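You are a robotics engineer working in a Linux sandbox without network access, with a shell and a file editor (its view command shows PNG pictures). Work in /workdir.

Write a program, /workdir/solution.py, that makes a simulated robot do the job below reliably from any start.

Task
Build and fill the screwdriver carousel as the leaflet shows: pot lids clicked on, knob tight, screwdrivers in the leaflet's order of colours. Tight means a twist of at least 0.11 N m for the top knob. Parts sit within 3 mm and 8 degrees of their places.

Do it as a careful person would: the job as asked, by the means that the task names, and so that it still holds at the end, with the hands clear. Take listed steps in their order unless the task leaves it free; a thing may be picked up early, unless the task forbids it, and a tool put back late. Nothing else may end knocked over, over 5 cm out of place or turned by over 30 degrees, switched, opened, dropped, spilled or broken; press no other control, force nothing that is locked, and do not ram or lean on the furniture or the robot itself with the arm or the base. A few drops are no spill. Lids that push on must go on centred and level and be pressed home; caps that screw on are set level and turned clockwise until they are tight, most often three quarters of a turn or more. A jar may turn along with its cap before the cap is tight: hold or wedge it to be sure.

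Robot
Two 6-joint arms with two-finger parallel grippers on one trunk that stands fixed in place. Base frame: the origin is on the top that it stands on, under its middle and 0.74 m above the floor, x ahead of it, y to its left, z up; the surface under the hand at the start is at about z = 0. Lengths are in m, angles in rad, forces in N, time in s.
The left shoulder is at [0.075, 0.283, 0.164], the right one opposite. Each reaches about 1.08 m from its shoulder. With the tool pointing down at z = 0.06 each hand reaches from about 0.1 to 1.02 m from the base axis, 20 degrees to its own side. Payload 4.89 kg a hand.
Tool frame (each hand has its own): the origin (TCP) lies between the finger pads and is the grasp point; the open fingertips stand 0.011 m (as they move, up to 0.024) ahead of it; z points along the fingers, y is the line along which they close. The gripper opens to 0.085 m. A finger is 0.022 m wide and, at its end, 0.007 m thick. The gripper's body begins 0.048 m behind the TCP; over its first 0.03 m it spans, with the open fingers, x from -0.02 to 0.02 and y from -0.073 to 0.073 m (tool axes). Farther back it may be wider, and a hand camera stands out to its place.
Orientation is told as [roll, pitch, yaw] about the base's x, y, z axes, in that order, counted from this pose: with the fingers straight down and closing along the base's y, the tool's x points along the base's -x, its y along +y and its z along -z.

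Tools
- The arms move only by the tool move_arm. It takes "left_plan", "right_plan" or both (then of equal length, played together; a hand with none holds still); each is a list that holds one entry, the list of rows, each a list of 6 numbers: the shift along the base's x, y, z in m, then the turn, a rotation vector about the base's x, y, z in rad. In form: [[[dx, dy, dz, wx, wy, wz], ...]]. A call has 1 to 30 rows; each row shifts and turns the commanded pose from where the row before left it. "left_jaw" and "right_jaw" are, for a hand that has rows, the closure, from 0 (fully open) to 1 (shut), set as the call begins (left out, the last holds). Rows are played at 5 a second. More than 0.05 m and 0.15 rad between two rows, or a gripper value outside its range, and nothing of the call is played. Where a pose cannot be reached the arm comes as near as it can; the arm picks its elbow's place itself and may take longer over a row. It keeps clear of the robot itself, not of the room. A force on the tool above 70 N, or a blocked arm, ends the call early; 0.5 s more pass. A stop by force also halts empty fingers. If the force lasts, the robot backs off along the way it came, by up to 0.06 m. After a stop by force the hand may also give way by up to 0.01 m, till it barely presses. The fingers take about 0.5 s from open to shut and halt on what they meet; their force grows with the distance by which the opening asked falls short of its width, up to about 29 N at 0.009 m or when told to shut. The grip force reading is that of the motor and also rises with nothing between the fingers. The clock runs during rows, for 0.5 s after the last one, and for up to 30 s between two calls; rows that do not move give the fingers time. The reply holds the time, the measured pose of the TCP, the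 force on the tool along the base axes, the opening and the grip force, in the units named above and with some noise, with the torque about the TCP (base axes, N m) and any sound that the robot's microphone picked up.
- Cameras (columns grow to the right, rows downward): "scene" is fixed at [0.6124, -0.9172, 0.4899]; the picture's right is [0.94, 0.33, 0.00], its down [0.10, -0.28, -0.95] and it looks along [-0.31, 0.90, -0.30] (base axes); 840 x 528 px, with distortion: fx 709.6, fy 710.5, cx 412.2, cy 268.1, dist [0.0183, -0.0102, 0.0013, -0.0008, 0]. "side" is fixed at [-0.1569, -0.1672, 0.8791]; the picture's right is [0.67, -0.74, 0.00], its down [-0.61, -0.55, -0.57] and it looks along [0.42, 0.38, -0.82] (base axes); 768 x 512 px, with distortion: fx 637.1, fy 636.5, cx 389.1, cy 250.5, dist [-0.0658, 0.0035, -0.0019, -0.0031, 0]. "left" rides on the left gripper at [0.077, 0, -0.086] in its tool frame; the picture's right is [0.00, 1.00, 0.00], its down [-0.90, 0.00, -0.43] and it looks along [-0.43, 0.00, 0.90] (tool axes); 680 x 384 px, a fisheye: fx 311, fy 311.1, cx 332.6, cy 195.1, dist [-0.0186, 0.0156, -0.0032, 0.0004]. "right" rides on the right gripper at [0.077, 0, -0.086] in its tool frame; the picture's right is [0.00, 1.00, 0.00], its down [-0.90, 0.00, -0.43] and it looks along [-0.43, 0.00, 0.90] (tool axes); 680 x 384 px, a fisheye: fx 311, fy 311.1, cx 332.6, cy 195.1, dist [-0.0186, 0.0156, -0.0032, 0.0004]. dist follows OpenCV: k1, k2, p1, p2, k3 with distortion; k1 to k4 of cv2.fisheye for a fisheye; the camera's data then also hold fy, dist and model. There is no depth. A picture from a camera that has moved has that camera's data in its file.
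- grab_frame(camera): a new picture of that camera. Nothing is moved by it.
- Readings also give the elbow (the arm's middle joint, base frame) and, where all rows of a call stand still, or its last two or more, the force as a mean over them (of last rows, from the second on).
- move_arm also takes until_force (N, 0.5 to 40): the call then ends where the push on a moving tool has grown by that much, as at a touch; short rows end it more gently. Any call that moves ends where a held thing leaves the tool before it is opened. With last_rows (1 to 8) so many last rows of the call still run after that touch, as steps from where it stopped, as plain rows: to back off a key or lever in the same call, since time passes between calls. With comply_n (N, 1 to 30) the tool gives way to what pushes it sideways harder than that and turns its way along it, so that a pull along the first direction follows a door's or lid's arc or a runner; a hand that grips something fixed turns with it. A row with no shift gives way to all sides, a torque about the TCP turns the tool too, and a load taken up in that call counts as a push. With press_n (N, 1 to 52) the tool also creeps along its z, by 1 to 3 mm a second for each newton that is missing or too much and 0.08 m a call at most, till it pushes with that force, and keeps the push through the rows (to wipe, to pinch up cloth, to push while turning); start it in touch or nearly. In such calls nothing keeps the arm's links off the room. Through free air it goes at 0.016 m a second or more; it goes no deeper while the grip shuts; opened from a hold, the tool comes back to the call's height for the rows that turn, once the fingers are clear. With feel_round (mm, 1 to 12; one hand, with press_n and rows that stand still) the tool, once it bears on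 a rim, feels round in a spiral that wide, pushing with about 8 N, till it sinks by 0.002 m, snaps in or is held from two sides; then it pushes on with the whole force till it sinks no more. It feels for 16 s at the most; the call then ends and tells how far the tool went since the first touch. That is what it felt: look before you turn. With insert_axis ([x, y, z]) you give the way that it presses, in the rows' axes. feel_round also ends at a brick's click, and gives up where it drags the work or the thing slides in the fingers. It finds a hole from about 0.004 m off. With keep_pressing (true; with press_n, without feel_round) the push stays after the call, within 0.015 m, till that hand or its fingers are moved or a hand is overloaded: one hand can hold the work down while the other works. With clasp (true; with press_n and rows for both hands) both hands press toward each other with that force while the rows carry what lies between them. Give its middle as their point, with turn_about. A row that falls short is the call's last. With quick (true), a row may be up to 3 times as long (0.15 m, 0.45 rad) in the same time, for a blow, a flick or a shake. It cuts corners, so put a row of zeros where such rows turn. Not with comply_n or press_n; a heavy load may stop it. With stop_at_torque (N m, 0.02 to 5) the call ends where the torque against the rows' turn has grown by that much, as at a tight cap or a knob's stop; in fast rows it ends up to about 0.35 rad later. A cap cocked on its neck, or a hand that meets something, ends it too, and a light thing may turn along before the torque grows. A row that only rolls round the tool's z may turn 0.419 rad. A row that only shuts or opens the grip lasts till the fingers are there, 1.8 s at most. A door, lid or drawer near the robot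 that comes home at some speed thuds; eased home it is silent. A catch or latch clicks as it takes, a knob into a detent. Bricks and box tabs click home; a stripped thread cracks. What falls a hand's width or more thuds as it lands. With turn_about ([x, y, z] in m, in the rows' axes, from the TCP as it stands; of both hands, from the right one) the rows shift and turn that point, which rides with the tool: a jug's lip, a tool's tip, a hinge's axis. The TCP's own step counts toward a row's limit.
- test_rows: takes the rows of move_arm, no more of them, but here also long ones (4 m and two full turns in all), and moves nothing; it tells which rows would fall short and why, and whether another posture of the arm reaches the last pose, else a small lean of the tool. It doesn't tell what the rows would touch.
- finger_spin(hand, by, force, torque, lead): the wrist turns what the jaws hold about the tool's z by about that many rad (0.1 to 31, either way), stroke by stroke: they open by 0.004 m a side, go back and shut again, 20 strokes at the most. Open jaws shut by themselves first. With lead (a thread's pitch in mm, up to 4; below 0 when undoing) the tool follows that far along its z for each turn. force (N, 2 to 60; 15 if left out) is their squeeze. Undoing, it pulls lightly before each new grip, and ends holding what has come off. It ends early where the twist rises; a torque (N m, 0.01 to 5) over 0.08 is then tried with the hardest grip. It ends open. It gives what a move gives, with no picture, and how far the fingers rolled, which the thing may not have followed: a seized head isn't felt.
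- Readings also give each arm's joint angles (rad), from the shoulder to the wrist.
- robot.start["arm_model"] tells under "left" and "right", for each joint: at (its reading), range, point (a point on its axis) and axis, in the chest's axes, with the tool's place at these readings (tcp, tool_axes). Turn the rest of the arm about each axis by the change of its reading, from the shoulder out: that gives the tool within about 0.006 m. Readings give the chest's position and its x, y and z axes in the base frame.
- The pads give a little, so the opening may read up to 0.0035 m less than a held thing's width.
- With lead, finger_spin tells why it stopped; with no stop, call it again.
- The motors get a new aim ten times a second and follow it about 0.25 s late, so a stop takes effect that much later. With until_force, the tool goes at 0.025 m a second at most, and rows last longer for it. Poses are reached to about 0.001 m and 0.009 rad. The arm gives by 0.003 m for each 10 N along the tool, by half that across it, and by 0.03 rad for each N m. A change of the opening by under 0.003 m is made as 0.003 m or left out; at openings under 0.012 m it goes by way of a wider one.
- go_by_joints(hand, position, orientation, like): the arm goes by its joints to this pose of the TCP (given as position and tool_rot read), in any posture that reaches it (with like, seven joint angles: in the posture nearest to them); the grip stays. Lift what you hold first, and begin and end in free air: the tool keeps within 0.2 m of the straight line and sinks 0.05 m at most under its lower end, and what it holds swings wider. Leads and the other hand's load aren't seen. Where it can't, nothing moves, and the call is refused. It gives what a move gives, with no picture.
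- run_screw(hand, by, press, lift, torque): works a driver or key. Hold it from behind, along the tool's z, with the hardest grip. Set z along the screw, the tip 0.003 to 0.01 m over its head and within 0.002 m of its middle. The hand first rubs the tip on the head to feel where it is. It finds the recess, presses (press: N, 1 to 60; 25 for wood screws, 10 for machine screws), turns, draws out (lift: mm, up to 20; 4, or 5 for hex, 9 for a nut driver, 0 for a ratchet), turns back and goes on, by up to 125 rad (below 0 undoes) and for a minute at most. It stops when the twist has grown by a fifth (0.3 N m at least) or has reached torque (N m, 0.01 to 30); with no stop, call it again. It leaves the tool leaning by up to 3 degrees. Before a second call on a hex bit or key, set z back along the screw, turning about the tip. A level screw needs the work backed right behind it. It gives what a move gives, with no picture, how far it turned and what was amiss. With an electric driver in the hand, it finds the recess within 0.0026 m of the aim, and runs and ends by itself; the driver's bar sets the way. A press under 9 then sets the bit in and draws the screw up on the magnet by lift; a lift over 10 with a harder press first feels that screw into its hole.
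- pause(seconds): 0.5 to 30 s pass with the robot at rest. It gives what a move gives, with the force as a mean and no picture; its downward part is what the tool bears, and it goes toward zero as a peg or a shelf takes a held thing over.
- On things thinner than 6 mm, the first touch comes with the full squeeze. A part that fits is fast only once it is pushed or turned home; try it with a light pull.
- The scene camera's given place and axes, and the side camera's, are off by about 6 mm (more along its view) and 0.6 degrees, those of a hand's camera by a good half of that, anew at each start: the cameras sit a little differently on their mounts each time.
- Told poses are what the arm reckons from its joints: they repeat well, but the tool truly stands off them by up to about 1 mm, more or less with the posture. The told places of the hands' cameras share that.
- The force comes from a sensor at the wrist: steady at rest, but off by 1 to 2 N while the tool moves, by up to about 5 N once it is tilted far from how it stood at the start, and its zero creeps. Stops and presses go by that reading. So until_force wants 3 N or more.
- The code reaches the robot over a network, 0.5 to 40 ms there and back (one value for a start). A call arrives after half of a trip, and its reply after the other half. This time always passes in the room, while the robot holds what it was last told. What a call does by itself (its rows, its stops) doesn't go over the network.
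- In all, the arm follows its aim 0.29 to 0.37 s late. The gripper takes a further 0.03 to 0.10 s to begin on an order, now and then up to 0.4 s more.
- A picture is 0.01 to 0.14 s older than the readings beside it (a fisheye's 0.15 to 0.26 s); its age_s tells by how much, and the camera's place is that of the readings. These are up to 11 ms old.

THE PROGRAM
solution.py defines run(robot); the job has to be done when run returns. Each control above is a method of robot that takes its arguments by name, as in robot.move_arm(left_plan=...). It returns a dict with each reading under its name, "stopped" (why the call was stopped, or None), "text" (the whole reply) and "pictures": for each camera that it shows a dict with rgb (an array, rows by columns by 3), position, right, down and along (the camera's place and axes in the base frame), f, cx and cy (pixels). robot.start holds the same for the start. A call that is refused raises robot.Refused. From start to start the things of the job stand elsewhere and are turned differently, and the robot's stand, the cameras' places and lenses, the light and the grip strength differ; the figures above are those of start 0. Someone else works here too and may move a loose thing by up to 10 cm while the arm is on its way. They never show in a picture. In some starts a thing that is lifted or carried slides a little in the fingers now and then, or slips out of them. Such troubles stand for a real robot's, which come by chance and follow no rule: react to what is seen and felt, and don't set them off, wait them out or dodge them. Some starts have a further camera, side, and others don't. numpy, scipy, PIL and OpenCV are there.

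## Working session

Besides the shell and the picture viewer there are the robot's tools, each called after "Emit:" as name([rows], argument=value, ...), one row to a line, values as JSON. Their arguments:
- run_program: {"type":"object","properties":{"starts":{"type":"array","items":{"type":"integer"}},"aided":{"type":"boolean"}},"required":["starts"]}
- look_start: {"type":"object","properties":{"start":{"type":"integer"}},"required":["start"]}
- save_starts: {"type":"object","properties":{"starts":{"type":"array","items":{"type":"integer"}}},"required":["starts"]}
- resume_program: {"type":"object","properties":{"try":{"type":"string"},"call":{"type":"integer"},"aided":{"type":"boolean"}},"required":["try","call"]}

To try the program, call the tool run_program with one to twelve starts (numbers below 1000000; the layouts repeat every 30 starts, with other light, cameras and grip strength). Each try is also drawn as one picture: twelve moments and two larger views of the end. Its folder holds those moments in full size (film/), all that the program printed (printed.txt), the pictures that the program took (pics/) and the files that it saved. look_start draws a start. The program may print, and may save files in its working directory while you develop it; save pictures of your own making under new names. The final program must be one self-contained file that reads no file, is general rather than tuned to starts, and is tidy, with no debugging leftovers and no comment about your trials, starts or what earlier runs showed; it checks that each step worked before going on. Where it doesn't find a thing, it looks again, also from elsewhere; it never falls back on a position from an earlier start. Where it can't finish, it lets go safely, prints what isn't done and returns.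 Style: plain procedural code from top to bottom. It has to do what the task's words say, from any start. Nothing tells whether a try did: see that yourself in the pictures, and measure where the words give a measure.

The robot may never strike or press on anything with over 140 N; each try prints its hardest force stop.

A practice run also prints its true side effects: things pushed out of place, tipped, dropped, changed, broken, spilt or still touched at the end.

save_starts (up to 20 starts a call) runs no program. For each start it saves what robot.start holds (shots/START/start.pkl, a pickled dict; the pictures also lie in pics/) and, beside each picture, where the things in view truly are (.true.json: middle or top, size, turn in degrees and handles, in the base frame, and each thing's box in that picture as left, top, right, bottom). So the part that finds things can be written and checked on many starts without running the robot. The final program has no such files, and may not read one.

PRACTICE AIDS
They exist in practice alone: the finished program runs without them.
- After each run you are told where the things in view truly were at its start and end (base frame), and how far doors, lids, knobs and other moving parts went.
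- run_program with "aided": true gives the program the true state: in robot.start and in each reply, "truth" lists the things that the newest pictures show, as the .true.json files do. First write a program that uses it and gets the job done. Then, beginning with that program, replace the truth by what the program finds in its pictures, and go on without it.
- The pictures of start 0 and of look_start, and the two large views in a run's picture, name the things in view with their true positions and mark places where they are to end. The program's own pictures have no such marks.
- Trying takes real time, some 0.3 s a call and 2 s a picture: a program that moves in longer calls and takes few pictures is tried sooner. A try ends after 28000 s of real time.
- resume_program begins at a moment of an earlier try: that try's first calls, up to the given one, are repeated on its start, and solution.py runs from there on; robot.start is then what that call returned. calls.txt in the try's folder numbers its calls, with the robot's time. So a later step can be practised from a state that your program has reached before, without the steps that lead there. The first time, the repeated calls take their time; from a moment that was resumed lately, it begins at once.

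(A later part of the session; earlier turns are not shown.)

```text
go [0.2  0.26 0.27] t 22.4 right [0.2, 0.2597, 0.2706] [0.0, 0.002, 1.574] F [0.7, 0.2, 0.1] T [-0.03, 0.09, 0.01] w 0.0852 0.1 None []
['t: 22.4']
go [0.18 0.1  0.27] t 24.5 right [0.1803, 0.1, 0.2695] [0.004, 0.134, 1.576] F [0.4, 0.8, -0.1] T [-0.11, 0.06, -0.02] w 0.0852 0.1 None []
['t: 24.5']
go [ 0.2  -0.06  0.27] t 26.6 right [0.1998, -0.0596, 0.2705] [-0.002, 0.14, 1.565] F [0.4, 1.2, -0.8] T [-0.21, 0.08, 0.0] w 0.0852 0.0 None []
['t: 26.6']
go [0.22 0.05 0.27] t 29.8 right [0.2199, 0.0502, 0.2704] [-0.009, 0.004, 3.101] F [0.4, -0.4, 0.7] T [0.05, 0.04, -0.01] w 0.0852 0.0 None []
['t: 29.8']
go [0.38 0.12 0.27] t 35.5 right [0.3808, 0.1198, 0.2704] [0.007, -0.001, 0.003] F [0.1, 0.1, 0.2] T [-0.04, 0.01, -0.01] w 0.0852 0.0 None []
['t: 35.5']

start 6: the program ran to its end; ended at 36 s after 21 calls; force stops 0; side effects: none; picture: runs/006_start6/film.png
truly, at the start (base frame, m): carousel foot middle [0.28, 0.115, 0.066], turned -90.0 degrees; thrust bearing middle [0.044, 0.144, 0.005], turned -22.0 degrees; lower turntable middle [0.453, 0.07, 0.013], turned -92.0 degrees; screw pot middle [0.145, 0.096, 0.012], turned 105.0 degrees; screw pot middle [0.211, -0.051, 0.012], turned 152.0 degrees; screw pot middle [0.342, -0.008, 0.012], turned 2.0 degrees; column middle [0.541, -0.081, 0.025], turned -126.0 degrees; holder disc middle [0.416, 0.364, 0.01], turned -56.0 degrees; red screwdriver middle [0.277, 0.367, 0.06], turned -89.0 degrees; orange screwdriver middle [0.234, 0.324, 0.06], turned -89.0 degrees; yellow screwdriver middle [0.278, 0.283, 0.06], turned -89.0 degrees; green screwdriver middle [0.233, 0.408, 0.06], turned -89.0 degrees; teal screwdriver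 middle [0.277, 0.409, 0.06], turned -89.0 degrees; blue screwdriver middle [0.233, 0.366, 0.06], turned -89.0 degrees; purple screwdriver middle [0.278, 0.325, 0.06], turned -89.0 degrees; pink screwdriver middle [0.234, 0.282, 0.06], turned -89.0 degrees
truly, at the end (base frame, m): carousel foot middle [0.28, 0.115, 0.066], turned -90.0 degrees; thrust bearing middle [0.044, 0.144, 0.005], turned -22.0 degrees; lower turntable middle [0.453, 0.07, 0.013], turned -92.0 degrees; screw pot middle [0.145, 0.096, 0.012], turned 105.0 degrees; screw pot middle [0.211, -0.051, 0.012], turned 152.0 degrees; screw pot middle [0.342, -0.008, 0.012], turned 2.0 degrees; column middle [0.541, -0.081, 0.025], turned -126.0 degrees; holder disc middle [0.416, 0.364, 0.01], turned -56.0 degrees; red screwdriver middle [0.277, 0.367, 0.06], turned -89.0 degrees; orange screwdriver middle [0.234, 0.324, 0.06], turned -89.0 degrees; yellow screwdriver middle [0.278, 0.283, 0.06], turned -89.0 degrees; green screwdriver middle [0.233, 0.408, 0.06], turned -89.0 degrees; teal screwdriver middle [0.277, 0.409, 0.06], turned -89.0 degrees; blue screwdriver middle [0.233, 0.366, 0.06], turned -89.0 degrees; purple screwdriver middle [0.278, 0.325, 0.06], turned -89.0 degrees; pink screwdriver middle [0.234, 0.282, 0.06], turned -89.0 degrees
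[-0.01, -0.024, 0.0, 0.463, 0.438, 1.571, -0.009] ['t: 6.7']
[0.002, 0.002, 0.0, 0.4, 0.401, 1.571, 0.003] ['t: 7.5']
 t 7.5 left [0.3131, 0.2855, 0.7076] [0.0, 0.0, 0.002] F [0.7, 1.0, -0.4] T [-0.16, 0.13, -0.01] w 0.085 0.0 None []
[1.203, 0.003, 0.0, 0.293, 0.295, 1.573, 0.003] ['t: 12.1']
 t 12.1 left [0.0124, 0.1711, 0.7219] [0.002, 0.0, -1.199] F [1.0, 0.4, -0.1] T [-0.06, 0.17, 0.0] w 0.085 0.0 None []
go [ 0.44 -0.06  0.27] t 15.6 right [0.4395, -0.0594, 0.2694] [0.002, 0.141, 1.571] F [-0.3, -0.6, -0.3] T [0.1, -0.04, 0.0] w 0.085 0.1 None []
['t: 15.6']
go [0.42 0.1  0.27] t 17.6 right [0.4198, 0.1002, 0.27] [0.002, 0.141, 1.569] F [-1.0, -0.8, 0.0] T [0.14, -0.17, 0.01] w 0.085 0.1 None []
['t: 17.6']
go [0.4  0.26 0.27] t 19.7 right [0.4, 0.2599, 0.2703] [-0.002, 0.0, 1.571] F [-1.1, -0.8, 0.4] T [0.12, -0.17, -0.02] w 0.085 0.1 None []
['t: 19.7']
go [0.3  0.36 0.27] t 21.5 right [0.2998, 0.3598, 0.2701] [0.0, -0.145, 1.576] F [-0.7, -0.7, -0.3] T [0.12, -0.11, -0.06] w 0.085 0.1 None []
['t: 21.5']
go [0.2  0.26 0.27] t 23.4 right [0.2004, 0.2601, 0.2694] [-0.005, 0.003, 1.571] F [-0.2, -0.2, 0.1] T [0.05, -0.05, -0.03] w 0.085 0.0 None []
['t: 23.4']
go [0.18 0.1  0.27] t 25.4 right [0.1801, 0.1, 0.27] [0.001, 0.141, 1.571] F [-0.5, -0.6, -0.3] T [0.1, -0.09, 0.01] w 0.085 0.1 None []
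['t: 25.4']
go [ 0.2  -0.06  0.27] t 27.5 right [0.1997, -0.0599, 0.2706] [0.001, 0.141, 1.571] F [0.1, -0.4, -0.5] T [0.07, 0.02, -0.02] w 0.085 0.0 None []
['t: 27.5']
go [0.22 0.05 0.27] t 30.8 right [0.2195, 0.0504, 0.2695] [0.002, -0.007, 3.095] F [-0.8, -1.1, 0.1] T [0.17, -0.16, -0.02] w 0.085 0.0 None []
['t: 30.8']
go [0.38 0.12 0.27] t 36.4 right [0.3807, 0.1195, 0.2688] [-0.002, 0.002, 0.0] F [-0.7, -0.4, -0.4] T [0.06, -0.13, -0.02] w 0.085 0.1 None []
['t: 36.4']

start 7: the program ran to its end; ended at 37 s after 21 calls; force stops 0; side effects: none; picture: runs/006_start7/film.png
truly, at the start (base frame, m): carousel foot middle [0.28, 0.115, 0.066], turned -90.0 degrees; thrust bearing middle [0.344, 0.221, 0.005], turned 87.0 degrees; lower turntable middle [0.439, 0.064, 0.013], turned -92.0 degrees; screw pot middle [0.086, 0.089, 0.012], turned -120.0 degrees; screw pot middle [0.118, 0.208, 0.012], turned -93.0 degrees; screw pot middle [0.263, -0.034, 0.012], turned 150.0 degrees; column middle [0.411, 0.249, 0.025], turned -90.0 degrees; holder disc middle [0.367, 0.42, 0.01], turned -32.0 degrees; red screwdriver middle [0.238, 0.355, 0.06], turned -83.0 degrees; orange screwdriver middle [0.2, 0.307, 0.06], turned -83.0 degrees; yellow screwdriver middle [0.249, 0.271, 0.06], turned -83.0 degrees; green screwdriver middle [0.189, 0.391, 0.06], turned -83.0 degrees; teal screwdriver middle [0.233, 0.396, 0.06], turned -83.0 degrees; blue screwdriver middle [0.195, 0.349, 0.06], turned -83.0 degrees; purple screwdriver middle [0.243, 0.313, 0.06], turned -83.0 degrees; pink screwdriver middle [0.205, 0.266, 0.06], turned -83.0 degrees
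truly, at the end (base frame, m): carousel foot middle [0.28, 0.115, 0.066], turned -90.0 degrees; thrust bearing middle [0.344, 0.221, 0.005], turned 87.0 degrees; lower turntable middle [0.439, 0.064, 0.013], turned -92.0 degrees; screw pot middle [0.086, 0.089, 0.012], turned -120.0 degrees; screw pot middle [0.118, 0.208, 0.012], turned -93.0 degrees; screw pot middle [0.263, -0.034, 0.012], turned 150.0 degrees; column middle [0.411, 0.249, 0.025], turned -90.0 degrees; holder disc middle [0.367, 0.42, 0.01], turned -32.0 degrees; red screwdriver middle [0.238, 0.355, 0.06], turned -83.0 degrees; orange screwdriver middle [0.2, 0.307, 0.06], turned -83.0 degrees; yellow screwdriver middle [0.249, 0.271, 0.06], turned -83.0 degrees; green screwdriver middle [0.189, 0.391, 0.06], turned -83.0 degrees; teal screwdriver middle [0.233, 0.396, 0.06], turned -83.0 degrees; blue screwdriver middle [0.195, 0.349, 0.06], turned -83.0 degrees; purple screwdriver middle [0.243, 0.313, 0.06], turned -83.0 degrees; pink screwdriver middle [0.205, 0.266, 0.06], turned -83.0 degrees
[-0.009, -0.023, 0.0, 0.464, 0.445, 1.571, -0.01] ['t: 6.8']
[0.002, 0.0, 0.0, 0.4, 0.403, 1.571, 0.007] ['t: 7.6']
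 t 7.6 left [0.3133, 0.2861, 0.7081] [0.0, -0.003, 0.006] F [0.1, 0.4, -0.2] T [-0.03, 0.03, 0.01] w 0.0851 0.1 None []
[1.206, 0.0, 0.0, 0.298, 0.298, 1.576, 0.003] ['t: 12.3']
 t 12.3 left [0.013, 0.1713, 0.7216] [0.005, 0.0, -1.203] F [-0.1, 0.2, -0.2] T [0.0, 0.01, 0.0] w 0.0851 0.0 None []
go [ 0.44 -0.06  0.27] t 15.8 right [0.4405, -0.0595, 0.2698] [0.002, 0.14, 1.573] F [0.2, 0.7, 0.3] T [-0.09, 0.04, 0.0] w 0.0851 0.0 None []
['t: 15.8']
go [0.42 0.1  0.27] t 17.9 right [0.4198, 0.1, 0.2701] [0.002, 0.14, 1.573] F [-0.8, -0.6, 0.0] T [0.09, -0.11, 0.01] w 0.0851 0.1 None []
['t: 17.9']
go [0.4  0.26 0.27] t 20.1 right [0.3998, 0.26, 0.2695] [0.001, 0.002, 1.571] F [-0.9, -0.4, -0.3] T [0.07, -0.14, 0.0] w 0.0851 0.0 None []
['t: 20.1']
go [0.3  0.36 0.27] t 22.0 right [0.2999, 0.3595, 0.2701] [-0.003, -0.14, 1.571] F [-0.3, 0.5, -0.5] T [-0.07, -0.05, 0.0] w 0.0851 0.1 None []
['t: 22.0']
go [0.2  0.26 0.27] t 23.9 right [0.1997, 0.2601, 0.2699] [0.0, -0.002, 1.569] F [-0.5, 0.2, 0.2] T [-0.03, -0.06, -0.01] w 0.0851 0.0 None []
['t: 23.9']
go [0.18 0.1  0.27] t 26.1 right [0.1807, 0.0999, 0.2701] [0.0, 0.136, 1.569] F [-0.2, 0.4, -0.1] T [-0.06, -0.02, 0.0] w 0.0851 0.0 None []
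['t: 26.1']
go [ 0.2  -0.06  0.27] t 28.2 right [0.2, -0.0601, 0.27] [-0.003, 0.141, 1.569] F [-0.6, -0.4, -0.9] T [0.03, -0.06, 0.0] w 0.0851 0.1 None []
['t: 28.2']
go [0.22 0.05 0.27] t 31.5 right [0.2198, 0.0499, 0.2697] [0.004, 0.0, 3.102] F [0.0, 0.6, -0.2] T [-0.08, -0.01, 0.01] w 0.0851 0.1 None []
['t: 31.5']
go [0.38 0.12 0.27] t 37.2 right [0.381, 0.1187, 0.2701] [-0.005, 0.005, -0.002] F [-0.9, -0.1, -1.0] T [0.01, -0.14, -0.01] w 0.0851 0.0 None []
['t: 37.2']

start 8: the program ran to its end; ended at 37 s after 21 calls; force stops 0; side effects: none; picture: runs/006_start8/film.png
truly, at the start (base frame, m): carousel foot middle [0.28, 0.115, 0.066], turned -90.0 degrees; thrust bearing middle [0.077, 0.117, 0.005], turned 54.0 degrees; lower turntable middle [0.438, 0.078, 0.013], turned -91.0 degrees; screw pot middle [0.144, -0.011, 0.012], turned 53.0 degrees; screw pot middle [0.214, -0.03, 0.012], turned 114.0 degrees; screw pot middle [0.126, 0.177, 0.012], turned 102.0 degrees; column middle [0.336, 0.002, 0.025], turned 32.0 degrees; holder disc middle [0.419, 0.33, 0.01], turned 31.0 degrees; red screwdriver middle [0.275, 0.303, 0.06], turned -90.0 degrees; orange screwdriver middle [0.231, 0.261, 0.06], turned -90.0 degrees; yellow screwdriver middle [0.275, 0.219, 0.06], turned -90.0 degrees; green screwdriver middle [0.231, 0.345, 0.06], turned -90.0 degrees; teal screwdriver middle [0.275, 0.345, 0.06], turned -90.0 degrees; blue screwdriver middle [0.231, 0.303, 0.06], turned -90.0 degrees; purple screwdriver middle [0.275, 0.261, 0.06], turned -90.0 degrees; pink screwdriver middle [0.231, 0.219, 0.06], turned -90.0 degrees
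truly, at the end (base frame, m): carousel foot middle [0.28, 0.115, 0.066], turned -90.0 degrees; thrust bearing middle [0.077, 0.117, 0.005], turned 54.0 degrees; lower turntable middle [0.438, 0.078, 0.013], turned -91.0 degrees; screw pot middle [0.144, -0.011, 0.012], turned 53.0 degrees; screw pot middle [0.214, -0.03, 0.012], turned 114.0 degrees; screw pot middle [0.126, 0.177, 0.012], turned 102.0 degrees; column middle [0.336, 0.002, 0.025], turned 32.0 degrees; holder disc middle [0.419, 0.33, 0.01], turned 31.0 degrees; red screwdriver middle [0.275, 0.303, 0.06], turned -90.0 degrees; orange screwdriver middle [0.231, 0.261, 0.06], turned -90.0 degrees; yellow screwdriver middle [0.275, 0.219, 0.06], turned -90.0 degrees; green screwdriver middle [0.231, 0.345, 0.06], turned -90.0 degrees; teal screwdriver middle [0.275, 0.345, 0.06], turned -90.0 degrees; blue screwdriver middle [0.231, 0.303, 0.06], turned -90.0 degrees; purple screwdriver middle [0.275, 0.261, 0.06], turned -90.0 degrees; pink screwdriver middle [0.231, 0.219, 0.06], turned -90.0 degrees
[-0.024, -0.051, 0.0, 0.518, 0.469, 1.574, -0.026] ['t: 6.7']
[0.003, 0.0, 0.0, 0.401, 0.403, 1.574, 0.002] ['t: 7.8']
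 t 7.8 left [0.3128, 0.2859, 0.7081] [0.003, -0.002, -0.002] F [0.3, 0.2, 0.6] T [-0.02, 0.04, 0.02] w 0.0852 0.0 None []
[1.197, 0.003, 0.0, 0.293, 0.293, 1.567, 0.0] ['t: 12.4']
 t 12.4 left [0.0128, 0.1705, 0.7217] [-0.004, 0.003, -1.197] F [-0.1, 0.0, 0.5] T [0.04, -0.01, 0.03] w 0.0852 0.0 None []
go [ 0.44 -0.06  0.27] t 15.9 right [0.4402, -0.0593, 0.2702] [-0.002, 0.136, 1.574] F [1.1, 0.2, 0.1] T [-0.03, 0.16, -0.01] w 0.0852 0.1 None []
['t: 15.9']
go [0.42 0.1  0.27] t 18.0 right [0.4195, 0.1005, 0.2699] [-0.002, 0.141, 1.564] F [0.4, -0.4, 0.4] T [0.06, 0.06, 0.0] w 0.0852 0.2 None []
['t: 18.0']
go [0.4  0.26 0.27] t 20.0 right [0.4002, 0.2597, 0.2701] [0.003, 0.003, 1.578] F [0.4, -0.6, -0.1] T [0.08, 0.06, 0.01] w 0.0852 0.1 None []
['t: 20.0']
go [0.3  0.36 0.27] t 21.9 right [0.3, 0.3601, 0.2702] [0.002, -0.139, 1.569] F [0.5, -0.7, 0.0] T [0.1, 0.07, -0.01] w 0.0852 0.0 None []
['t: 21.9']
go [0.2  0.26 0.27] t 23.8 right [0.2005, 0.2599, 0.2704] [-0.002, -0.002, 1.569] F [1.1, 0.3, 0.0] T [-0.04, 0.18, 0.0] w 0.0852 0.0 None []
['t: 23.8']
go [0.18 0.1  0.27] t 25.9 right [0.1795, 0.0998, 0.2695] [0.001, 0.135, 1.569] F [0.7, 0.3, 0.5] T [-0.03, 0.11, 0.0] w 0.0852 0.1 None []
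['t: 25.9']
go [ 0.2  -0.06  0.27] t 28.0 right [0.1997, -0.06, 0.2698] [-0.004, 0.141, 1.569] F [1.0, 0.6, 0.4] T [-0.08, 0.16, -0.01] w 0.0852 0.0 None []
['t: 28.0']
go [0.22 0.05 0.27] t 31.2 right [0.2194, 0.0502, 0.2703] [0.002, 0.0, 3.103] F [0.2, -0.3, 0.1] T [0.03, 0.01, 0.0] w 0.0852 0.0 None []
['t: 31.2']
go [0.38 0.12 0.27] t 36.9 right [0.3809, 0.1189, 0.2702] [-0.001, 0.004, 0.002] F [-0.2, 0.1, 0.2] T [-0.02, -0.01, 0.0] w 0.0852 0.1 None []
['t: 36.9']

start 9: the program ran to its end; ended at 38 s after 21 calls; force stops 0; side effects: none; picture: runs/006_start9/film.png
truly, at the start (base frame, m): carousel foot middle [0.28, 0.115, 0.066], turned -90.0 degrees; thrust bearing middle [0.429, -0.059, 0.005], turned 171.0 degrees; lower turntable middle [0.443, 0.059, 0.013], turned -81.0 degrees; screw pot middle [0.133, 0.115, 0.012], turned -17.0 degrees; screw pot middle [0.169, 0.035, 0.012], turned -119.0 degrees; screw pot middle [0.416, 0.261, 0.012], turned -166.0 degrees; column middle [0.49, -0.05, 0.025], turned -102.0 degrees; holder disc middle [0.362, 0.395, 0.01], turned -104.0 degrees; red screwdriver middle [0.238, 0.355, 0.06], turned -96.0 degrees; orange screwdriver middle [0.19, 0.318, 0.06], turned -96.0 degrees; yellow screwdriver middle [0.229, 0.271, 0.06], turned -96.0 degrees; green screwdriver middle [0.199, 0.401, 0.06], turned -96.0 degrees; teal screwdriver middle [0.243, 0.396, 0.06], turned -96.0 degrees; blue screwdriver middle [0.195, 0.359, 0.06], turned -96.0 degrees; purple screwdriver middle [0.234, 0.313, 0.06], turned -96.0 degrees; pink screwdriver middle [0.186, 0.276, 0.06], turned -96.0 degrees
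truly, at the end (base frame, m): carousel foot middle [0.28, 0.115, 0.066], turned -90.0 degrees; thrust bearing middle [0.429, -0.059, 0.005], turned 171.0 degrees; lower turntable middle [0.443, 0.059, 0.013], turned -81.0 degrees; screw pot middle [0.133, 0.115, 0.012], turned -17.0 degrees; screw pot middle [0.169, 0.035, 0.012], turned -119.0 degrees; screw pot middle [0.416, 0.261, 0.012], turned -166.0 degrees; column middle [0.49, -0.05, 0.025], turned -102.0 degrees; holder disc middle [0.362, 0.395, 0.01], turned -104.0 degrees; red screwdriver middle [0.238, 0.355, 0.06], turned -96.0 degrees; orange screwdriver middle [0.19, 0.318, 0.06], turned -96.0 degrees; yellow screwdriver middle [0.229, 0.271, 0.06], turned -96.0 degrees; green screwdriver middle [0.199, 0.401, 0.06], turned -96.0 degrees; teal screwdriver middle [0.243, 0.396, 0.06], turned -96.0 degrees; blue screwdriver middle [0.195, 0.359, 0.06], turned -96.0 degrees; purple screwdriver middle [0.234, 0.313, 0.06], turned -96.0 degrees; pink screwdriver middle [0.186, 0.276, 0.06], turned -96.0 degrees
[-0.003, -0.051, 0.0, 0.515, 0.466, 1.571, -0.005] ['t: 6.7']
[0.0, 0.002, 0.0, 0.4, 0.4, 1.571, 0.0] ['t: 7.8']
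 t 7.8 left [0.3132, 0.2861, 0.7079] [0.0, 0.0, 0.0] F [0.2, -0.4, -0.3] T [0.06, 0.04, 0.02] w 0.0851 0.1 None []
[1.203, 0.007, 0.0, 0.286, 0.29, 1.571, 0.003] ['t: 12.5']
 t 12.5 left [0.0129, 0.1707, 0.7219] [0.0, 0.003, -1.199] F [0.9, -0.1, 0.1] T [0.04, 0.13, 0.02] w 0.0851 0.1 None []
go [ 0.44 -0.06  0.27] t 16.0 right [0.4397, -0.0601, 0.2693] [0.0, 0.134, 1.573] F [0.1, -0.2, -0.6] T [0.04, 0.04, 0.03] w 0.0851 0.1 None []
['t: 16.0']
go [0.42 0.1  0.27] t 18.1 right [0.4206, 0.0996, 0.2701] [-0.002, 0.141, 1.571] F [0.0, -0.9, -0.8] T [0.12, 0.0, 0.03] w 0.0851 0.1 None []
['t: 18.1']
go [0.4  0.26 0.27] t 20.3 right [0.4003, 0.2607, 0.2695] [0.0, 0.0, 1.571] F [0.2, 0.4, -0.3] T [-0.06, 0.01, 0.01] w 0.0851 0.0 None []
['t: 20.3']
go [0.3  0.36 0.27] t 22.2 right [0.2996, 0.3599, 0.2701] [0.005, -0.134, 1.569] F [0.1, 0.5, -0.4] T [-0.07, 0.01, -0.02] w 0.0851 0.0 None []
['t: 22.2']
go [0.2  0.26 0.27] t 24.1 right [0.2001, 0.2595, 0.2701] [-0.005, -0.005, 1.571] F [0.7, -0.2, 0.4] T [0.02, 0.12, 0.02] w 0.0851 0.1 None []
['t: 24.1']
go [0.18 0.1  0.27] t 26.3 right [0.1798, 0.1003, 0.2697] [0.003, 0.142, 1.571] F [-0.7, -0.6, -0.1] T [0.09, -0.09, 0.03] w 0.0851 0.1 None []
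['t: 26.3']
go [ 0.2  -0.06  0.27] t 28.4 right [0.2002, -0.0607, 0.2709] [-0.004, 0.138, 1.569] F [-0.4, -0.1, -0.6] T [-0.01, -0.06, 0.03] w 0.0851 0.0 None []
['t: 28.4']
go [0.22 0.05 0.27] t 31.7 right [0.2196, 0.051, 0.2698] [0.003, 0.002, 3.1] F [-0.2, -0.4, -0.4] T [0.03, -0.05, 0.01] w 0.0851 0.0 None []
['t: 31.7']
go [0.38 0.12 0.27] t 37.5 right [0.3808, 0.1192, 0.2699] [0.002, -0.002, 0.003] F [-0.5, -0.2, 0.0] T [0.02, -0.07, 0.01] w 0.0851 0.1 None []
['t: 37.5']

start 10: the program ran to its end; ended at 36 s after 20 calls; force stops 0; side effects: none; picture: runs/006_start10/film.png
truly, at the start (base frame, m): carousel foot middle [0.269, 0.127, 0.066], turned -88.0 degrees; thrust bearing middle [0.058, 0.288, 0.005], turned 21.0 degrees; lower turntable middle [0.455, 0.078, 0.013], turned -99.0 degrees; screw pot middle [0.158, 0.212, 0.012], turned -169.0 degrees; screw pot middle [0.153, 0.08, 0.012], turned -142.0 degrees; screw pot middle [0.236, -0.02, 0.012], turned 35.0 degrees; column middle [0.499, -0.064, 0.025], turned -90.0 degrees; holder disc middle [0.427, 0.357, 0.01], turned -61.0 degrees; red screwdriver middle [0.294, 0.334, 0.06], turned -91.0 degrees; orange screwdriver middle [0.249, 0.293, 0.06], turned -91.0 degrees; yellow screwdriver middle [0.293, 0.25, 0.06], turned -91.0 degrees; green screwdriver middle [0.25, 0.377, 0.06], turned -91.0 degrees; teal screwdriver middle [0.294, 0.376, 0.06], turned -91.0 degrees; blue screwdriver middle [0.25, 0.335, 0.06], turned -91.0 degrees; purple screwdriver middle [0.293, 0.292, 0.06], turned -91.0 degrees; pink screwdriver middle [0.249, 0.251, 0.06], turned -91.0 degrees
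truly, at the end (base frame, m): carousel foot middle [0.269, 0.127, 0.066], turned -88.0 degrees; thrust bearing middle [0.058, 0.288, 0.005], turned 21.0 degrees; lower turntable middle [0.455, 0.078, 0.013], turned -99.0 degrees; screw pot middle [0.158, 0.212, 0.012], turned -169.0 degrees; screw pot middle [0.153, 0.08, 0.012], turned -142.0 degrees; screw pot middle [0.236, -0.02, 0.012], turned 35.0 degrees; column middle [0.499, -0.064, 0.025], turned -90.0 degrees; holder disc middle [0.427, 0.357, 0.01], turned -61.0 degrees; red screwdriver middle [0.294, 0.334, 0.06], turned -91.0 degrees; orange screwdriver middle [0.249, 0.293, 0.06], turned -91.0 degrees; yellow screwdriver middle [0.293, 0.25, 0.06], turned -91.0 degrees; green screwdriver middle [0.25, 0.377, 0.06], turned -91.0 degrees; teal screwdriver middle [0.294, 0.376, 0.06], turned -91.0 degrees; blue screwdriver middle [0.25, 0.335, 0.06], turned -91.0 degrees; purple screwdriver middle [0.293, 0.292, 0.06], turned -91.0 degrees; pink screwdriver middle [0.249, 0.251, 0.06], turned -91.0 degrees
[0.002, -0.003, 0.0, 0.41, 0.407, 1.573, 0.0] ['t: 6.7']
 t 6.7 left [0.3127, 0.286, 0.7072] [0.002, 0.0, 0.0] F [0.4, 0.2, 0.1] T [0.0, 0.06, -0.01] w 0.0851 0.0 None []
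[1.21, 0.012, 0.0, 0.276, 0.288, 1.574, 0.016] ['t: 11.4']
 t 11.4 left [0.0122, 0.1704, 0.7229] [0.003, 0.0, -1.194] F [0.1, 0.1, 0.4] T [0.01, 0.02, -0.05] w 0.0851 0.0 None []
go [ 0.44 -0.06  0.27] t 14.8 right [0.4396, -0.0593, 0.2705] [0.004, 0.14, 1.574] F [0.2, 0.2, 0.2] T [-0.02, 0.04, -0.01] w 0.0851 0.1 None []
['t: 14.8']
go [0.42 0.1  0.27] t 16.9 right [0.4198, 0.0994, 0.2697] [0.0, 0.136, 1.573] F [-0.2, -0.4, 0.3] T [0.08, -0.01, 0.04] w 0.0851 0.1 None []
['t: 16.9']
go [0.4  0.26 0.27] t 19.0 right [0.3999, 0.26, 0.2705] [-0.002, 0.0, 1.564] F [-0.1, -0.7, 0.4] T [0.12, -0.02, 0.0] w 0.0851 0.1 None []
['t: 19.0']
go [0.3  0.36 0.27] t 20.9 right [0.3007, 0.3601, 0.2698] [-0.004, -0.14, 1.571] F [0.3, -0.4, -0.1] T [0.08, 0.07, 0.03] w 0.0851 0.2 None []
['t: 20.9']
go [0.2  0.26 0.27] t 22.7 right [0.1995, 0.2598, 0.2703] [0.002, 0.005, 1.571] F [0.4, -0.6, 0.5] T [0.09, 0.09, 0.02] w 0.0851 0.1 None []
['t: 22.7']
go [0.18 0.1  0.27] t 24.8 right [0.1798, 0.0998, 0.2698] [0.0, 0.136, 1.571] F [-0.1, -0.4, 0.7] T [0.08, 0.02, 0.01] w 0.0851 0.1 None []
['t: 24.8']
go [ 0.2  -0.06  0.27] t 26.9 right [0.1998, -0.0599, 0.2701] [0.004, 0.139, 1.571] F [-0.2, -0.2, -0.1] T [0.02, 0.01, 0.0] w 0.0851 0.0 None []
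['t: 26.9']
go [0.22 0.05 0.27] t 30.2 right [0.2193, 0.0506, 0.2699] [-0.005, 0.005, 3.103] F [0.0, -0.7, 0.1] T [0.11, -0.01, 0.0] w 0.0851 0.1 None []
['t: 30.2']
go [0.38 0.12 0.27] t 35.8 right [0.3809, 0.1192, 0.2698] [-0.001, -0.003, -0.002] F [-0.2, -0.2, 0.3] T [0.03, -0.01, 0.03] w 0.0851 0.0 None []
['t: 35.8']

start 11: the program ran to its end; ended at 37 s after 20 calls; force stops 0; side effects: none; picture: runs/006_start11/film.png
truly, at the start (base frame, m): carousel foot middle [0.265, 0.12, 0.066], turned -91.0 degrees; thrust bearing middle [0.272, 0.453, 0.005], turned -159.0 degrees; lower turntable middle [0.44, 0.02, 0.013], turned -90.0 degrees; screw pot middle [0.114, 0.006, 0.012], turned -74.0 degrees; screw pot middle [0.106, 0.093, 0.012], turned 156.0 degrees; screw pot middle [0.46, 0.208, 0.012], turned -34.0 degrees; column middle [0.56, -0.099, 0.025], turned 104.0 degrees; holder disc middle [0.439, 0.322, 0.01], turned -2.0 degrees; red screwdriver middle [0.26, 0.352, 0.06], turned -92.0 degrees; orange screwdriver middle [0.214, 0.311, 0.06], turned -92.0 degrees; yellow screwdriver middle [0.257, 0.268, 0.06], turned -92.0 degrees; green screwdriver middle [0.217, 0.395, 0.06], turned -92.0 degrees; teal screwdriver middle [0.261, 0.394, 0.06], turned -92.0 degrees; blue screwdriver middle [0.216, 0.353, 0.06], turned -92.0 degrees; purple screwdriver middle [0.258, 0.31, 0.06], turned -92.0 degrees; pink screwdriver middle [0.213, 0.269, 0.06], turned -92.0 degrees
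truly, at the end (base frame, m): carousel foot middle [0.265, 0.12, 0.066], turned -91.0 degrees; thrust bearing middle [0.272, 0.453, 0.005], turned -159.0 degrees; lower turntable middle [0.44, 0.02, 0.013], turned -90.0 degrees; screw pot middle [0.114, 0.006, 0.012], turned -74.0 degrees; screw pot middle [0.106, 0.093, 0.012], turned 156.0 degrees; screw pot middle [0.46, 0.208, 0.012], turned -34.0 degrees; column middle [0.56, -0.099, 0.025], turned 104.0 degrees; holder disc middle [0.439, 0.322, 0.01], turned -2.0 degrees; red screwdriver middle [0.26, 0.352, 0.06], turned -92.0 degrees; orange screwdriver middle [0.214, 0.311, 0.06], turned -92.0 degrees; yellow screwdriver middle [0.257, 0.268, 0.06], turned -92.0 degrees; green screwdriver middle [0.217, 0.395, 0.06], turned -92.0 degrees; teal screwdriver middle [0.261, 0.394, 0.06], turned -92.0 degrees; blue screwdriver middle [0.216, 0.353, 0.06], turned -92.0 degrees; purple screwdriver middle [0.258, 0.31, 0.06], turned -92.0 degrees; pink screwdriver middle [0.213, 0.269, 0.06], turned -92.0 degrees
[0.002, -0.002, 0.0, 0.403, 0.403, 1.571, 0.002] ['t: 6.6']
 t 6.6 left [0.3132, 0.2856, 0.7077] [0.0, 0.0, 0.0] F [-0.1, 0.4, -0.3] T [-0.06, -0.01, -0.02] w 0.0853 0.1 None []
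[1.197, 0.003, 0.0, 0.291, 0.293, 1.571, -0.003] ['t: 11.4']
 t 11.4 left [0.0138, 0.1703, 0.7218] [0.0, 0.003, -1.202] F [0.1, 0.0, -0.4] T [0.01, 0.0, 0.0] w 0.0853 0.0 None []
go [ 0.44 -0.06  0.27] t 14.9 right [0.4395, -0.0609, 0.2693] [0.0, 0.138, 1.573] F [0.0, 0.2, -0.2] T [-0.02, 0.01, 0.02] w 0.0853 0.1 None []
['t: 14.9']
go [0.42 0.1  0.27] t 17.1 right [0.4205, 0.101, 0.27] [0.0, 0.138, 1.573] F [0.3, -0.2, -0.2] T [0.05, 0.04, 0.0] w 0.0853 0.3 None []
['t: 17.1']
go [0.4  0.26 0.27] t 19.3 right [0.3996, 0.2595, 0.2704] [0.0, 0.005, 1.569] F [0.5, -0.6, 0.3] T [0.08, 0.08, 0.0] w 0.0853 0.1 None []
['t: 19.3']
go [0.3  0.36 0.27] t 21.3 right [0.3, 0.3605, 0.2698] [0.002, -0.14, 1.569] F [0.7, -0.9, 0.4] T [0.11, 0.11, 0.04] w 0.0853 0.0 None []
['t: 21.3']
go [0.2  0.26 0.27] t 23.2 right [0.2003, 0.2597, 0.27] [-0.002, 0.0, 1.567] F [0.0, -0.2, 0.4] T [0.05, 0.03, 0.01] w 0.0853 0.2 None []
['t: 23.2']
go [0.18 0.1  0.27] t 25.4 right [0.1798, 0.0995, 0.2702] [0.0, 0.138, 1.569] F [0.5, 0.1, -0.5] T [-0.02, 0.07, 0.0] w 0.0853 0.1 None []
['t: 25.4']
go [ 0.2  -0.06  0.27] t 27.6 right [0.1996, -0.0601, 0.2702] [0.005, 0.138, 1.577] F [0.4, 0.5, -0.6] T [-0.06, 0.06, -0.01] w 0.0853 0.0 None []
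['t: 27.6']
go [0.22 0.05 0.27] t 30.9 right [0.2202, 0.0506, 0.2704] [0.0, 0.0, 3.098] F [0.2, -0.4, -0.1] T [0.07, 0.03, 0.01] w 0.0853 0.1 None []
['t: 30.9']
go [0.38 0.12 0.27] t 36.7 right [0.3789, 0.1196, 0.2703] [-0.005, 0.002, -0.002] F [0.0, 0.1, -0.4] T [0.0, 0.01, 0.02] w 0.0853 0.2 None []
['t: 36.7']
```

```bash
cd /workdir; cat runs/*/printed.txt | grep -v "^go\|^ t\|^\[[0-9]" | grep "^\['t" | sed "s/'t: [0-9.]*'//" | sort | uniq -c | sort -rn | head; df -h . | tail -1
```

```text
    108 []
/dev/vda        252G  1.9G   80G   3% /
```

```bash
cd /workdir && ls && cat xlib.py && cat kin.py && cat geo.py && cat sheet.py && tail -40 solution.py
```

```text
cal0.npy
cal0.py
fit0.py
geo.py
kin.py
m1.py
pics
runs
sheet.py
shots
solution.py
start0
v
xlib.py
import numpy as np, cv2, pickle, time
from scipy.spatial.transform import Rotation as Rot
R0=np.diag([-1.,1,-1])
S={}
def Rof(rpy): return Rot.from_euler('xyz',rpy).as_matrix()@R0
def pose(h): return np.array(S['r'][h+'_position']),Rof(S['r'][h+'_tool_rot'])
def show(h,tag=''):
    r=S['r']; print(tag,'t',r['t'],h,r[h+'_position'],r[h+'_tool_rot'],'F',r[h+'_contact_force'],'T',r[h+'_wrist_torque'],'w',r[h+'_width'],r[h+'_grip_force'],r['stopped'],list(r.get('pictures',{})))
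def go(h,p,rpy=None,jaw=None,step=0.04,still=1,**kw):
    p0,Ra=pose(h)
    Rb=Ra if rpy is None else Rof(rpy)
    d=np.array(p)-p0; w=Rot.from_matrix(Rb@Ra.T).as_rotvec()
    n=int(max(1,np.ceil(np.linalg.norm(d)/step),np.ceil(np.linalg.norm(w)/0.14)))
    rows=[list(map(float,np.r_[d/n,w/n]))]*n+[[0.]*6]*still
    while rows:
        a={h+'_plan':[rows[:30]]}; rows=rows[30:]
        if jaw is not None: a[h+'_jaw']=jaw
        S['r']=S['robot'].move_arm(**a,**kw)
        if S['r']['stopped']: break
    show(h,'go '+str(np.round(p,4)))
    return S['r']
def snap(c,name=None):
    r=S['robot'].grab_frame(camera=c)
    p=r['pictures'][c]
    if name: pickle.dump(p,open(name+'.pkl','wb'))
    return p
def fk(h,q):
    m=S['robot'].start['arm_model'][h]
    T=np.eye(4)
    for i in range(7):
        p=np.array(m['point'][i]);a=np.array(m['axis'][i])
        if not a.any(): continue
        R=Rot.from_rotvec(a/np.linalg.norm(a)*(q[i]-m['at'][i])).as_matrix()
        A=np.eye(4);A[:3,:3]=R;A[:3,3]=p-R@p
        T=T@A
    return T[:3,:3]@np.array(m['tcp'])+T[:3,3]+[0,0,0.164], T[:3,:3]@np.array(m['tool_axes']).T
def joints(h,q1):
    q0=np.array(S['r'][h+'_joint angles']); q1=np.array(q1,float)
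    n=int(np.ceil(np.abs(q1-q0).max()/0.06))
    P=[fk(h,q0+(q1-q0)*t) for t in np.linspace(0,1,n+1)]
    rows=[list(map(float,np.r_[b[0]-a[0],Rot.from_matrix(b[1]@a[1].T).as_rotvec()])) for a,b in zip(P,P[1:])]
    while rows:
        S['r']=S['robot'].move_arm(**{h+'_plan':[rows[:30]]}); rows=rows[30:]
        print(S['r'][h+'_joint angles'],[l for l in S['r']['text'].split('\n') if ': [' not in l and 'width' not in l and 'grip_f' not in l])
    show(h)
def park():
    joints('left',[0,0,0,0.4,0.4,np.pi/2,0])
    joints('left',[1.2,0,0,0.3,0.3,np.pi/2,0])
def rpy_of(R): return Rot.from_matrix(R@R0.T).as_euler('xyz')
def lean(az,tilt):
    return Rot.from_euler('z',az).as_matrix()@Rot.from_euler('y',-tilt).as_matrix()@R0
import numpy as np, pickle
from scipy.spatial.transform import Rotation as Rot
def fk(m,q):
    T=np.eye(4); pts=[];axs=[]
    for i in range(7):
        p=np.array(m['point'][i]);a=np.array(m['axis'][i])
        pts.append(T[:3,:3]@p+T[:3,3]); axs.append(T[:3,:3]@a)
        if not a.any(): continue
        R=Rot.from_rotvec(a/np.linalg.norm(a)*(q[i]-m['at'][i])).as_matrix()
        A=np.eye(4);A[:3,:3]=R;A[:3,3]=p-R@p
        T=T@A
    return T[:3,:3]@np.array(m['tcp'])+T[:3,3], T[:3,:3]@np.array(m['tool_axes']).T, np.array(pts),np.array(axs)
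if __name__=='__main__':
    np.set_printoptions(precision=4,suppress=True)
    for s in (0,4,22):
      st=pickle.load(open(f'shots/{s}/start.pkl','rb'))
      for h in ('left','right'):
        p,R,pts,axs=fk(st['arm_model'][h],[0,0,0,np.pi/2,np.pi/2,np.pi/2,0])
        print(s,h,p,R.round(3).tolist()); 
        if s==0: print(np.c_[pts,axs])
import numpy as np, cv2, json, pickle
def loadpic(base):
    d=json.load(open(base+'.json'))
    p={k:(np.array(v) if isinstance(v,list) else v) for k,v in d.items()}
    p['rgb']=cv2.imread(base+'.png')[:,:,::-1].copy()
    return p
def project(p,P):
    P=np.asarray(P,float)
    R=np.array([p['right'],p['down'],p['along']])
    q=(P-p['position'])@R.T
    x,y,z=q[...,0],q[...,1],q[...,2]
    k=p['dist']
    if p['model']=='fisheye':
        r=np.hypot(x,y)+1e-12
        t=np.arctan2(r,z); t2=t*t
        d=t*(1+t2*(k[0]+t2*(k[1]+t2*(k[2]+t2*k[3]))))
        u,v=x/r*d,y/r*d
    else:
        a,b=x/z,y/z; r2=a*a+b*b
        s=1+r2*(k[0]+r2*(k[1]+r2*k[4]))
        u=a*s+2*k[2]*a*b+k[3]*(r2+2*a*a); v=b*s+k[2]*(r2+2*b*b)+2*k[3]*a*b
    return np.stack([p['f']*u+p['cx'],p['fy']*v+p['cy']],-1)
def ray(p,uv):
    uv=np.asarray(uv,float)
    K=np.array([[p['f'],0,p['cx']],[0,p['fy'],p['cy']],[0,0,1]])
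    if p['model']=='fisheye':
        n=cv2.fisheye.undistortPoints(uv.reshape(-1,1,2),K,np.array(p['dist'],float)).reshape(-1,2)
    else:
        n=cv2.undistortPoints(uv.reshape(-1,1,2),K,np.array(p['dist'],float)).reshape(-1,2)
    d=np.c_[n,np.ones(len(n))]@np.array([p['right'],p['down'],p['along']])
    d/=np.linalg.norm(d,axis=1)[:,None]
    return d.reshape(uv.shape[:-1]+(3,))
def onz(p,uv,z=0):
    d=ray(p,uv); return p['position']+d*((z-p['position'][2])/d[...,2])[...,None]
def tri(pairs):
    A=np.zeros((3,3));b=np.zeros(3)
    for p,uv in pairs:
        d=ray(p,uv); M=np.eye(3)-np.outer(d,d); A+=M; b+=M@p['position']
    return np.linalg.solve(A,b)
def plane(p,o,ex,ey,w,h,res):
    a,b=np.meshgrid((np.arange(w)-w/2+.5)*res,(np.arange(h)-h/2+.5)*res)
    P=np.asarray(o)+a[...,None]*np.asarray(ex)+b[...,None]*np.asarray(ey)
    uv=project(p,P).astype(np.float32)
    return cv2.remap(p['rgb'],uv[...,0],uv[...,1],cv2.INTER_CUBIC)
import sys, cv2, numpy as np
def sheet(paths, out, cols=3, w=660, labels=None):
    ims=[]
    for i,p in enumerate(paths):
        im=cv2.imread(p) if isinstance(p,str) else p
        if im is None: im=np.zeros((384,680,3),np.uint8)
        im=cv2.resize(im,(w,int(im.shape[0]*w/im.shape[1])),interpolation=cv2.INTER_AREA if w<im.shape[1] else cv2.INTER_CUBIC)
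        t=labels[i] if labels else (p[-28:] if isinstance(p,str) else str(i))
        cv2.putText(im,t,(4,14),0,0.5,(0,255,255),1)
        ims.append(im)
    h=max(i.shape[0] for i in ims)
    ims=[np.pad(i,((0,h-i.shape[0]),(0,0),(0,0))) for i in ims]
    while len(ims)%cols: ims.append(np.zeros_like(ims[0]))
    cv2.imwrite(out,np.vstack([np.hstack(ims[i:i+cols]) for i in range(0,len(ims),cols)]))
if __name__=='__main__':
    sheet(sys.argv[4:],sys.argv[1],int(sys.argv[2]),int(sys.argv[3]))
    return S['r']
def snap(c,name=None):
    r=S['robot'].grab_frame(camera=c)
    p=r['pictures'][c]
    if name: pickle.dump(p,open(name+'.pkl','wb'))
    return p
def fk(h,q):
    m=S['robot'].start['arm_model'][h]
    T=np.eye(4)
    for i in range(7):
        p=np.array(m['point'][i]);a=np.array(m['axis'][i])
        if not a.any(): continue
        R=Rot.from_rotvec(a/np.linalg.norm(a)*(q[i]-m['at'][i])).as_matrix()
        A=np.eye(4);A[:3,:3]=R;A[:3,3]=p-R@p
        T=T@A
    return T[:3,:3]@np.array(m['tcp'])+T[:3,3]+[0,0,0.164], T[:3,:3]@np.array(m['tool_axes']).T
def joints(h,q1):
    q0=np.array(S['r'][h+'_joint angles']); q1=np.array(q1,float)
    n=int(np.ceil(np.abs(q1-q0).max()/0.06))
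    P=[fk(h,q0+(q1-q0)*t) for t in np.linspace(0,1,n+1)]
    rows=[list(map(float,np.r_[b[0]-a[0],Rot.from_matrix(b[1]@a[1].T).as_rotvec()])) for a,b in zip(P,P[1:])]
    while rows:
        S['r']=S['robot'].move_arm(**{h+'_plan':[rows[:30]]}); rows=rows[30:]
        print(S['r'][h+'_joint angles'],[l for l in S['r']['text'].split('\n') if ': [' not in l and 'width' not in l and 'grip_f' not in l])
    show(h)
def park():
    joints('left',[0,0,0,0.4,0.4,np.pi/2,0])
    joints('left',[1.2,0,0,0.3,0.3,np.pi/2,0])
def rpy_of(R): return Rot.from_matrix(R@R0.T).as_euler('xyz')
def lean(az,tilt):
    return Rot.from_euler('z',az).as_matrix()@Rot.from_euler('y',-tilt).as_matrix()@R0
def run(robot):
    S['robot']=robot; S['r']=robot.start
    park()
    P=[]
    for x,y,az,tilt in [(0.44,-0.06,90,-8),(0.42,0.10,90,-8),(0.40,0.26,90,0),(0.30,0.36,90,8),(0.20,0.26,90,0),(0.18,0.10,90,-8),(0.20,-0.06,90,-8),(0.22,0.05,180,0),(0.38,0.12,0,0)]:
        go('right',[x,y,0.27],rpy_of(lean(np.radians(az),np.radians(tilt))) if az!=180 else [0,0,3.1],still=2)
        P.append(snap('right'))
        print([l for l in S['r']['text'].split('\n') if ': [' not in l and 'width' not in l and 'grip_f' not in l])
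    pickle.dump(P,open('survey.pkl','wb'))
```

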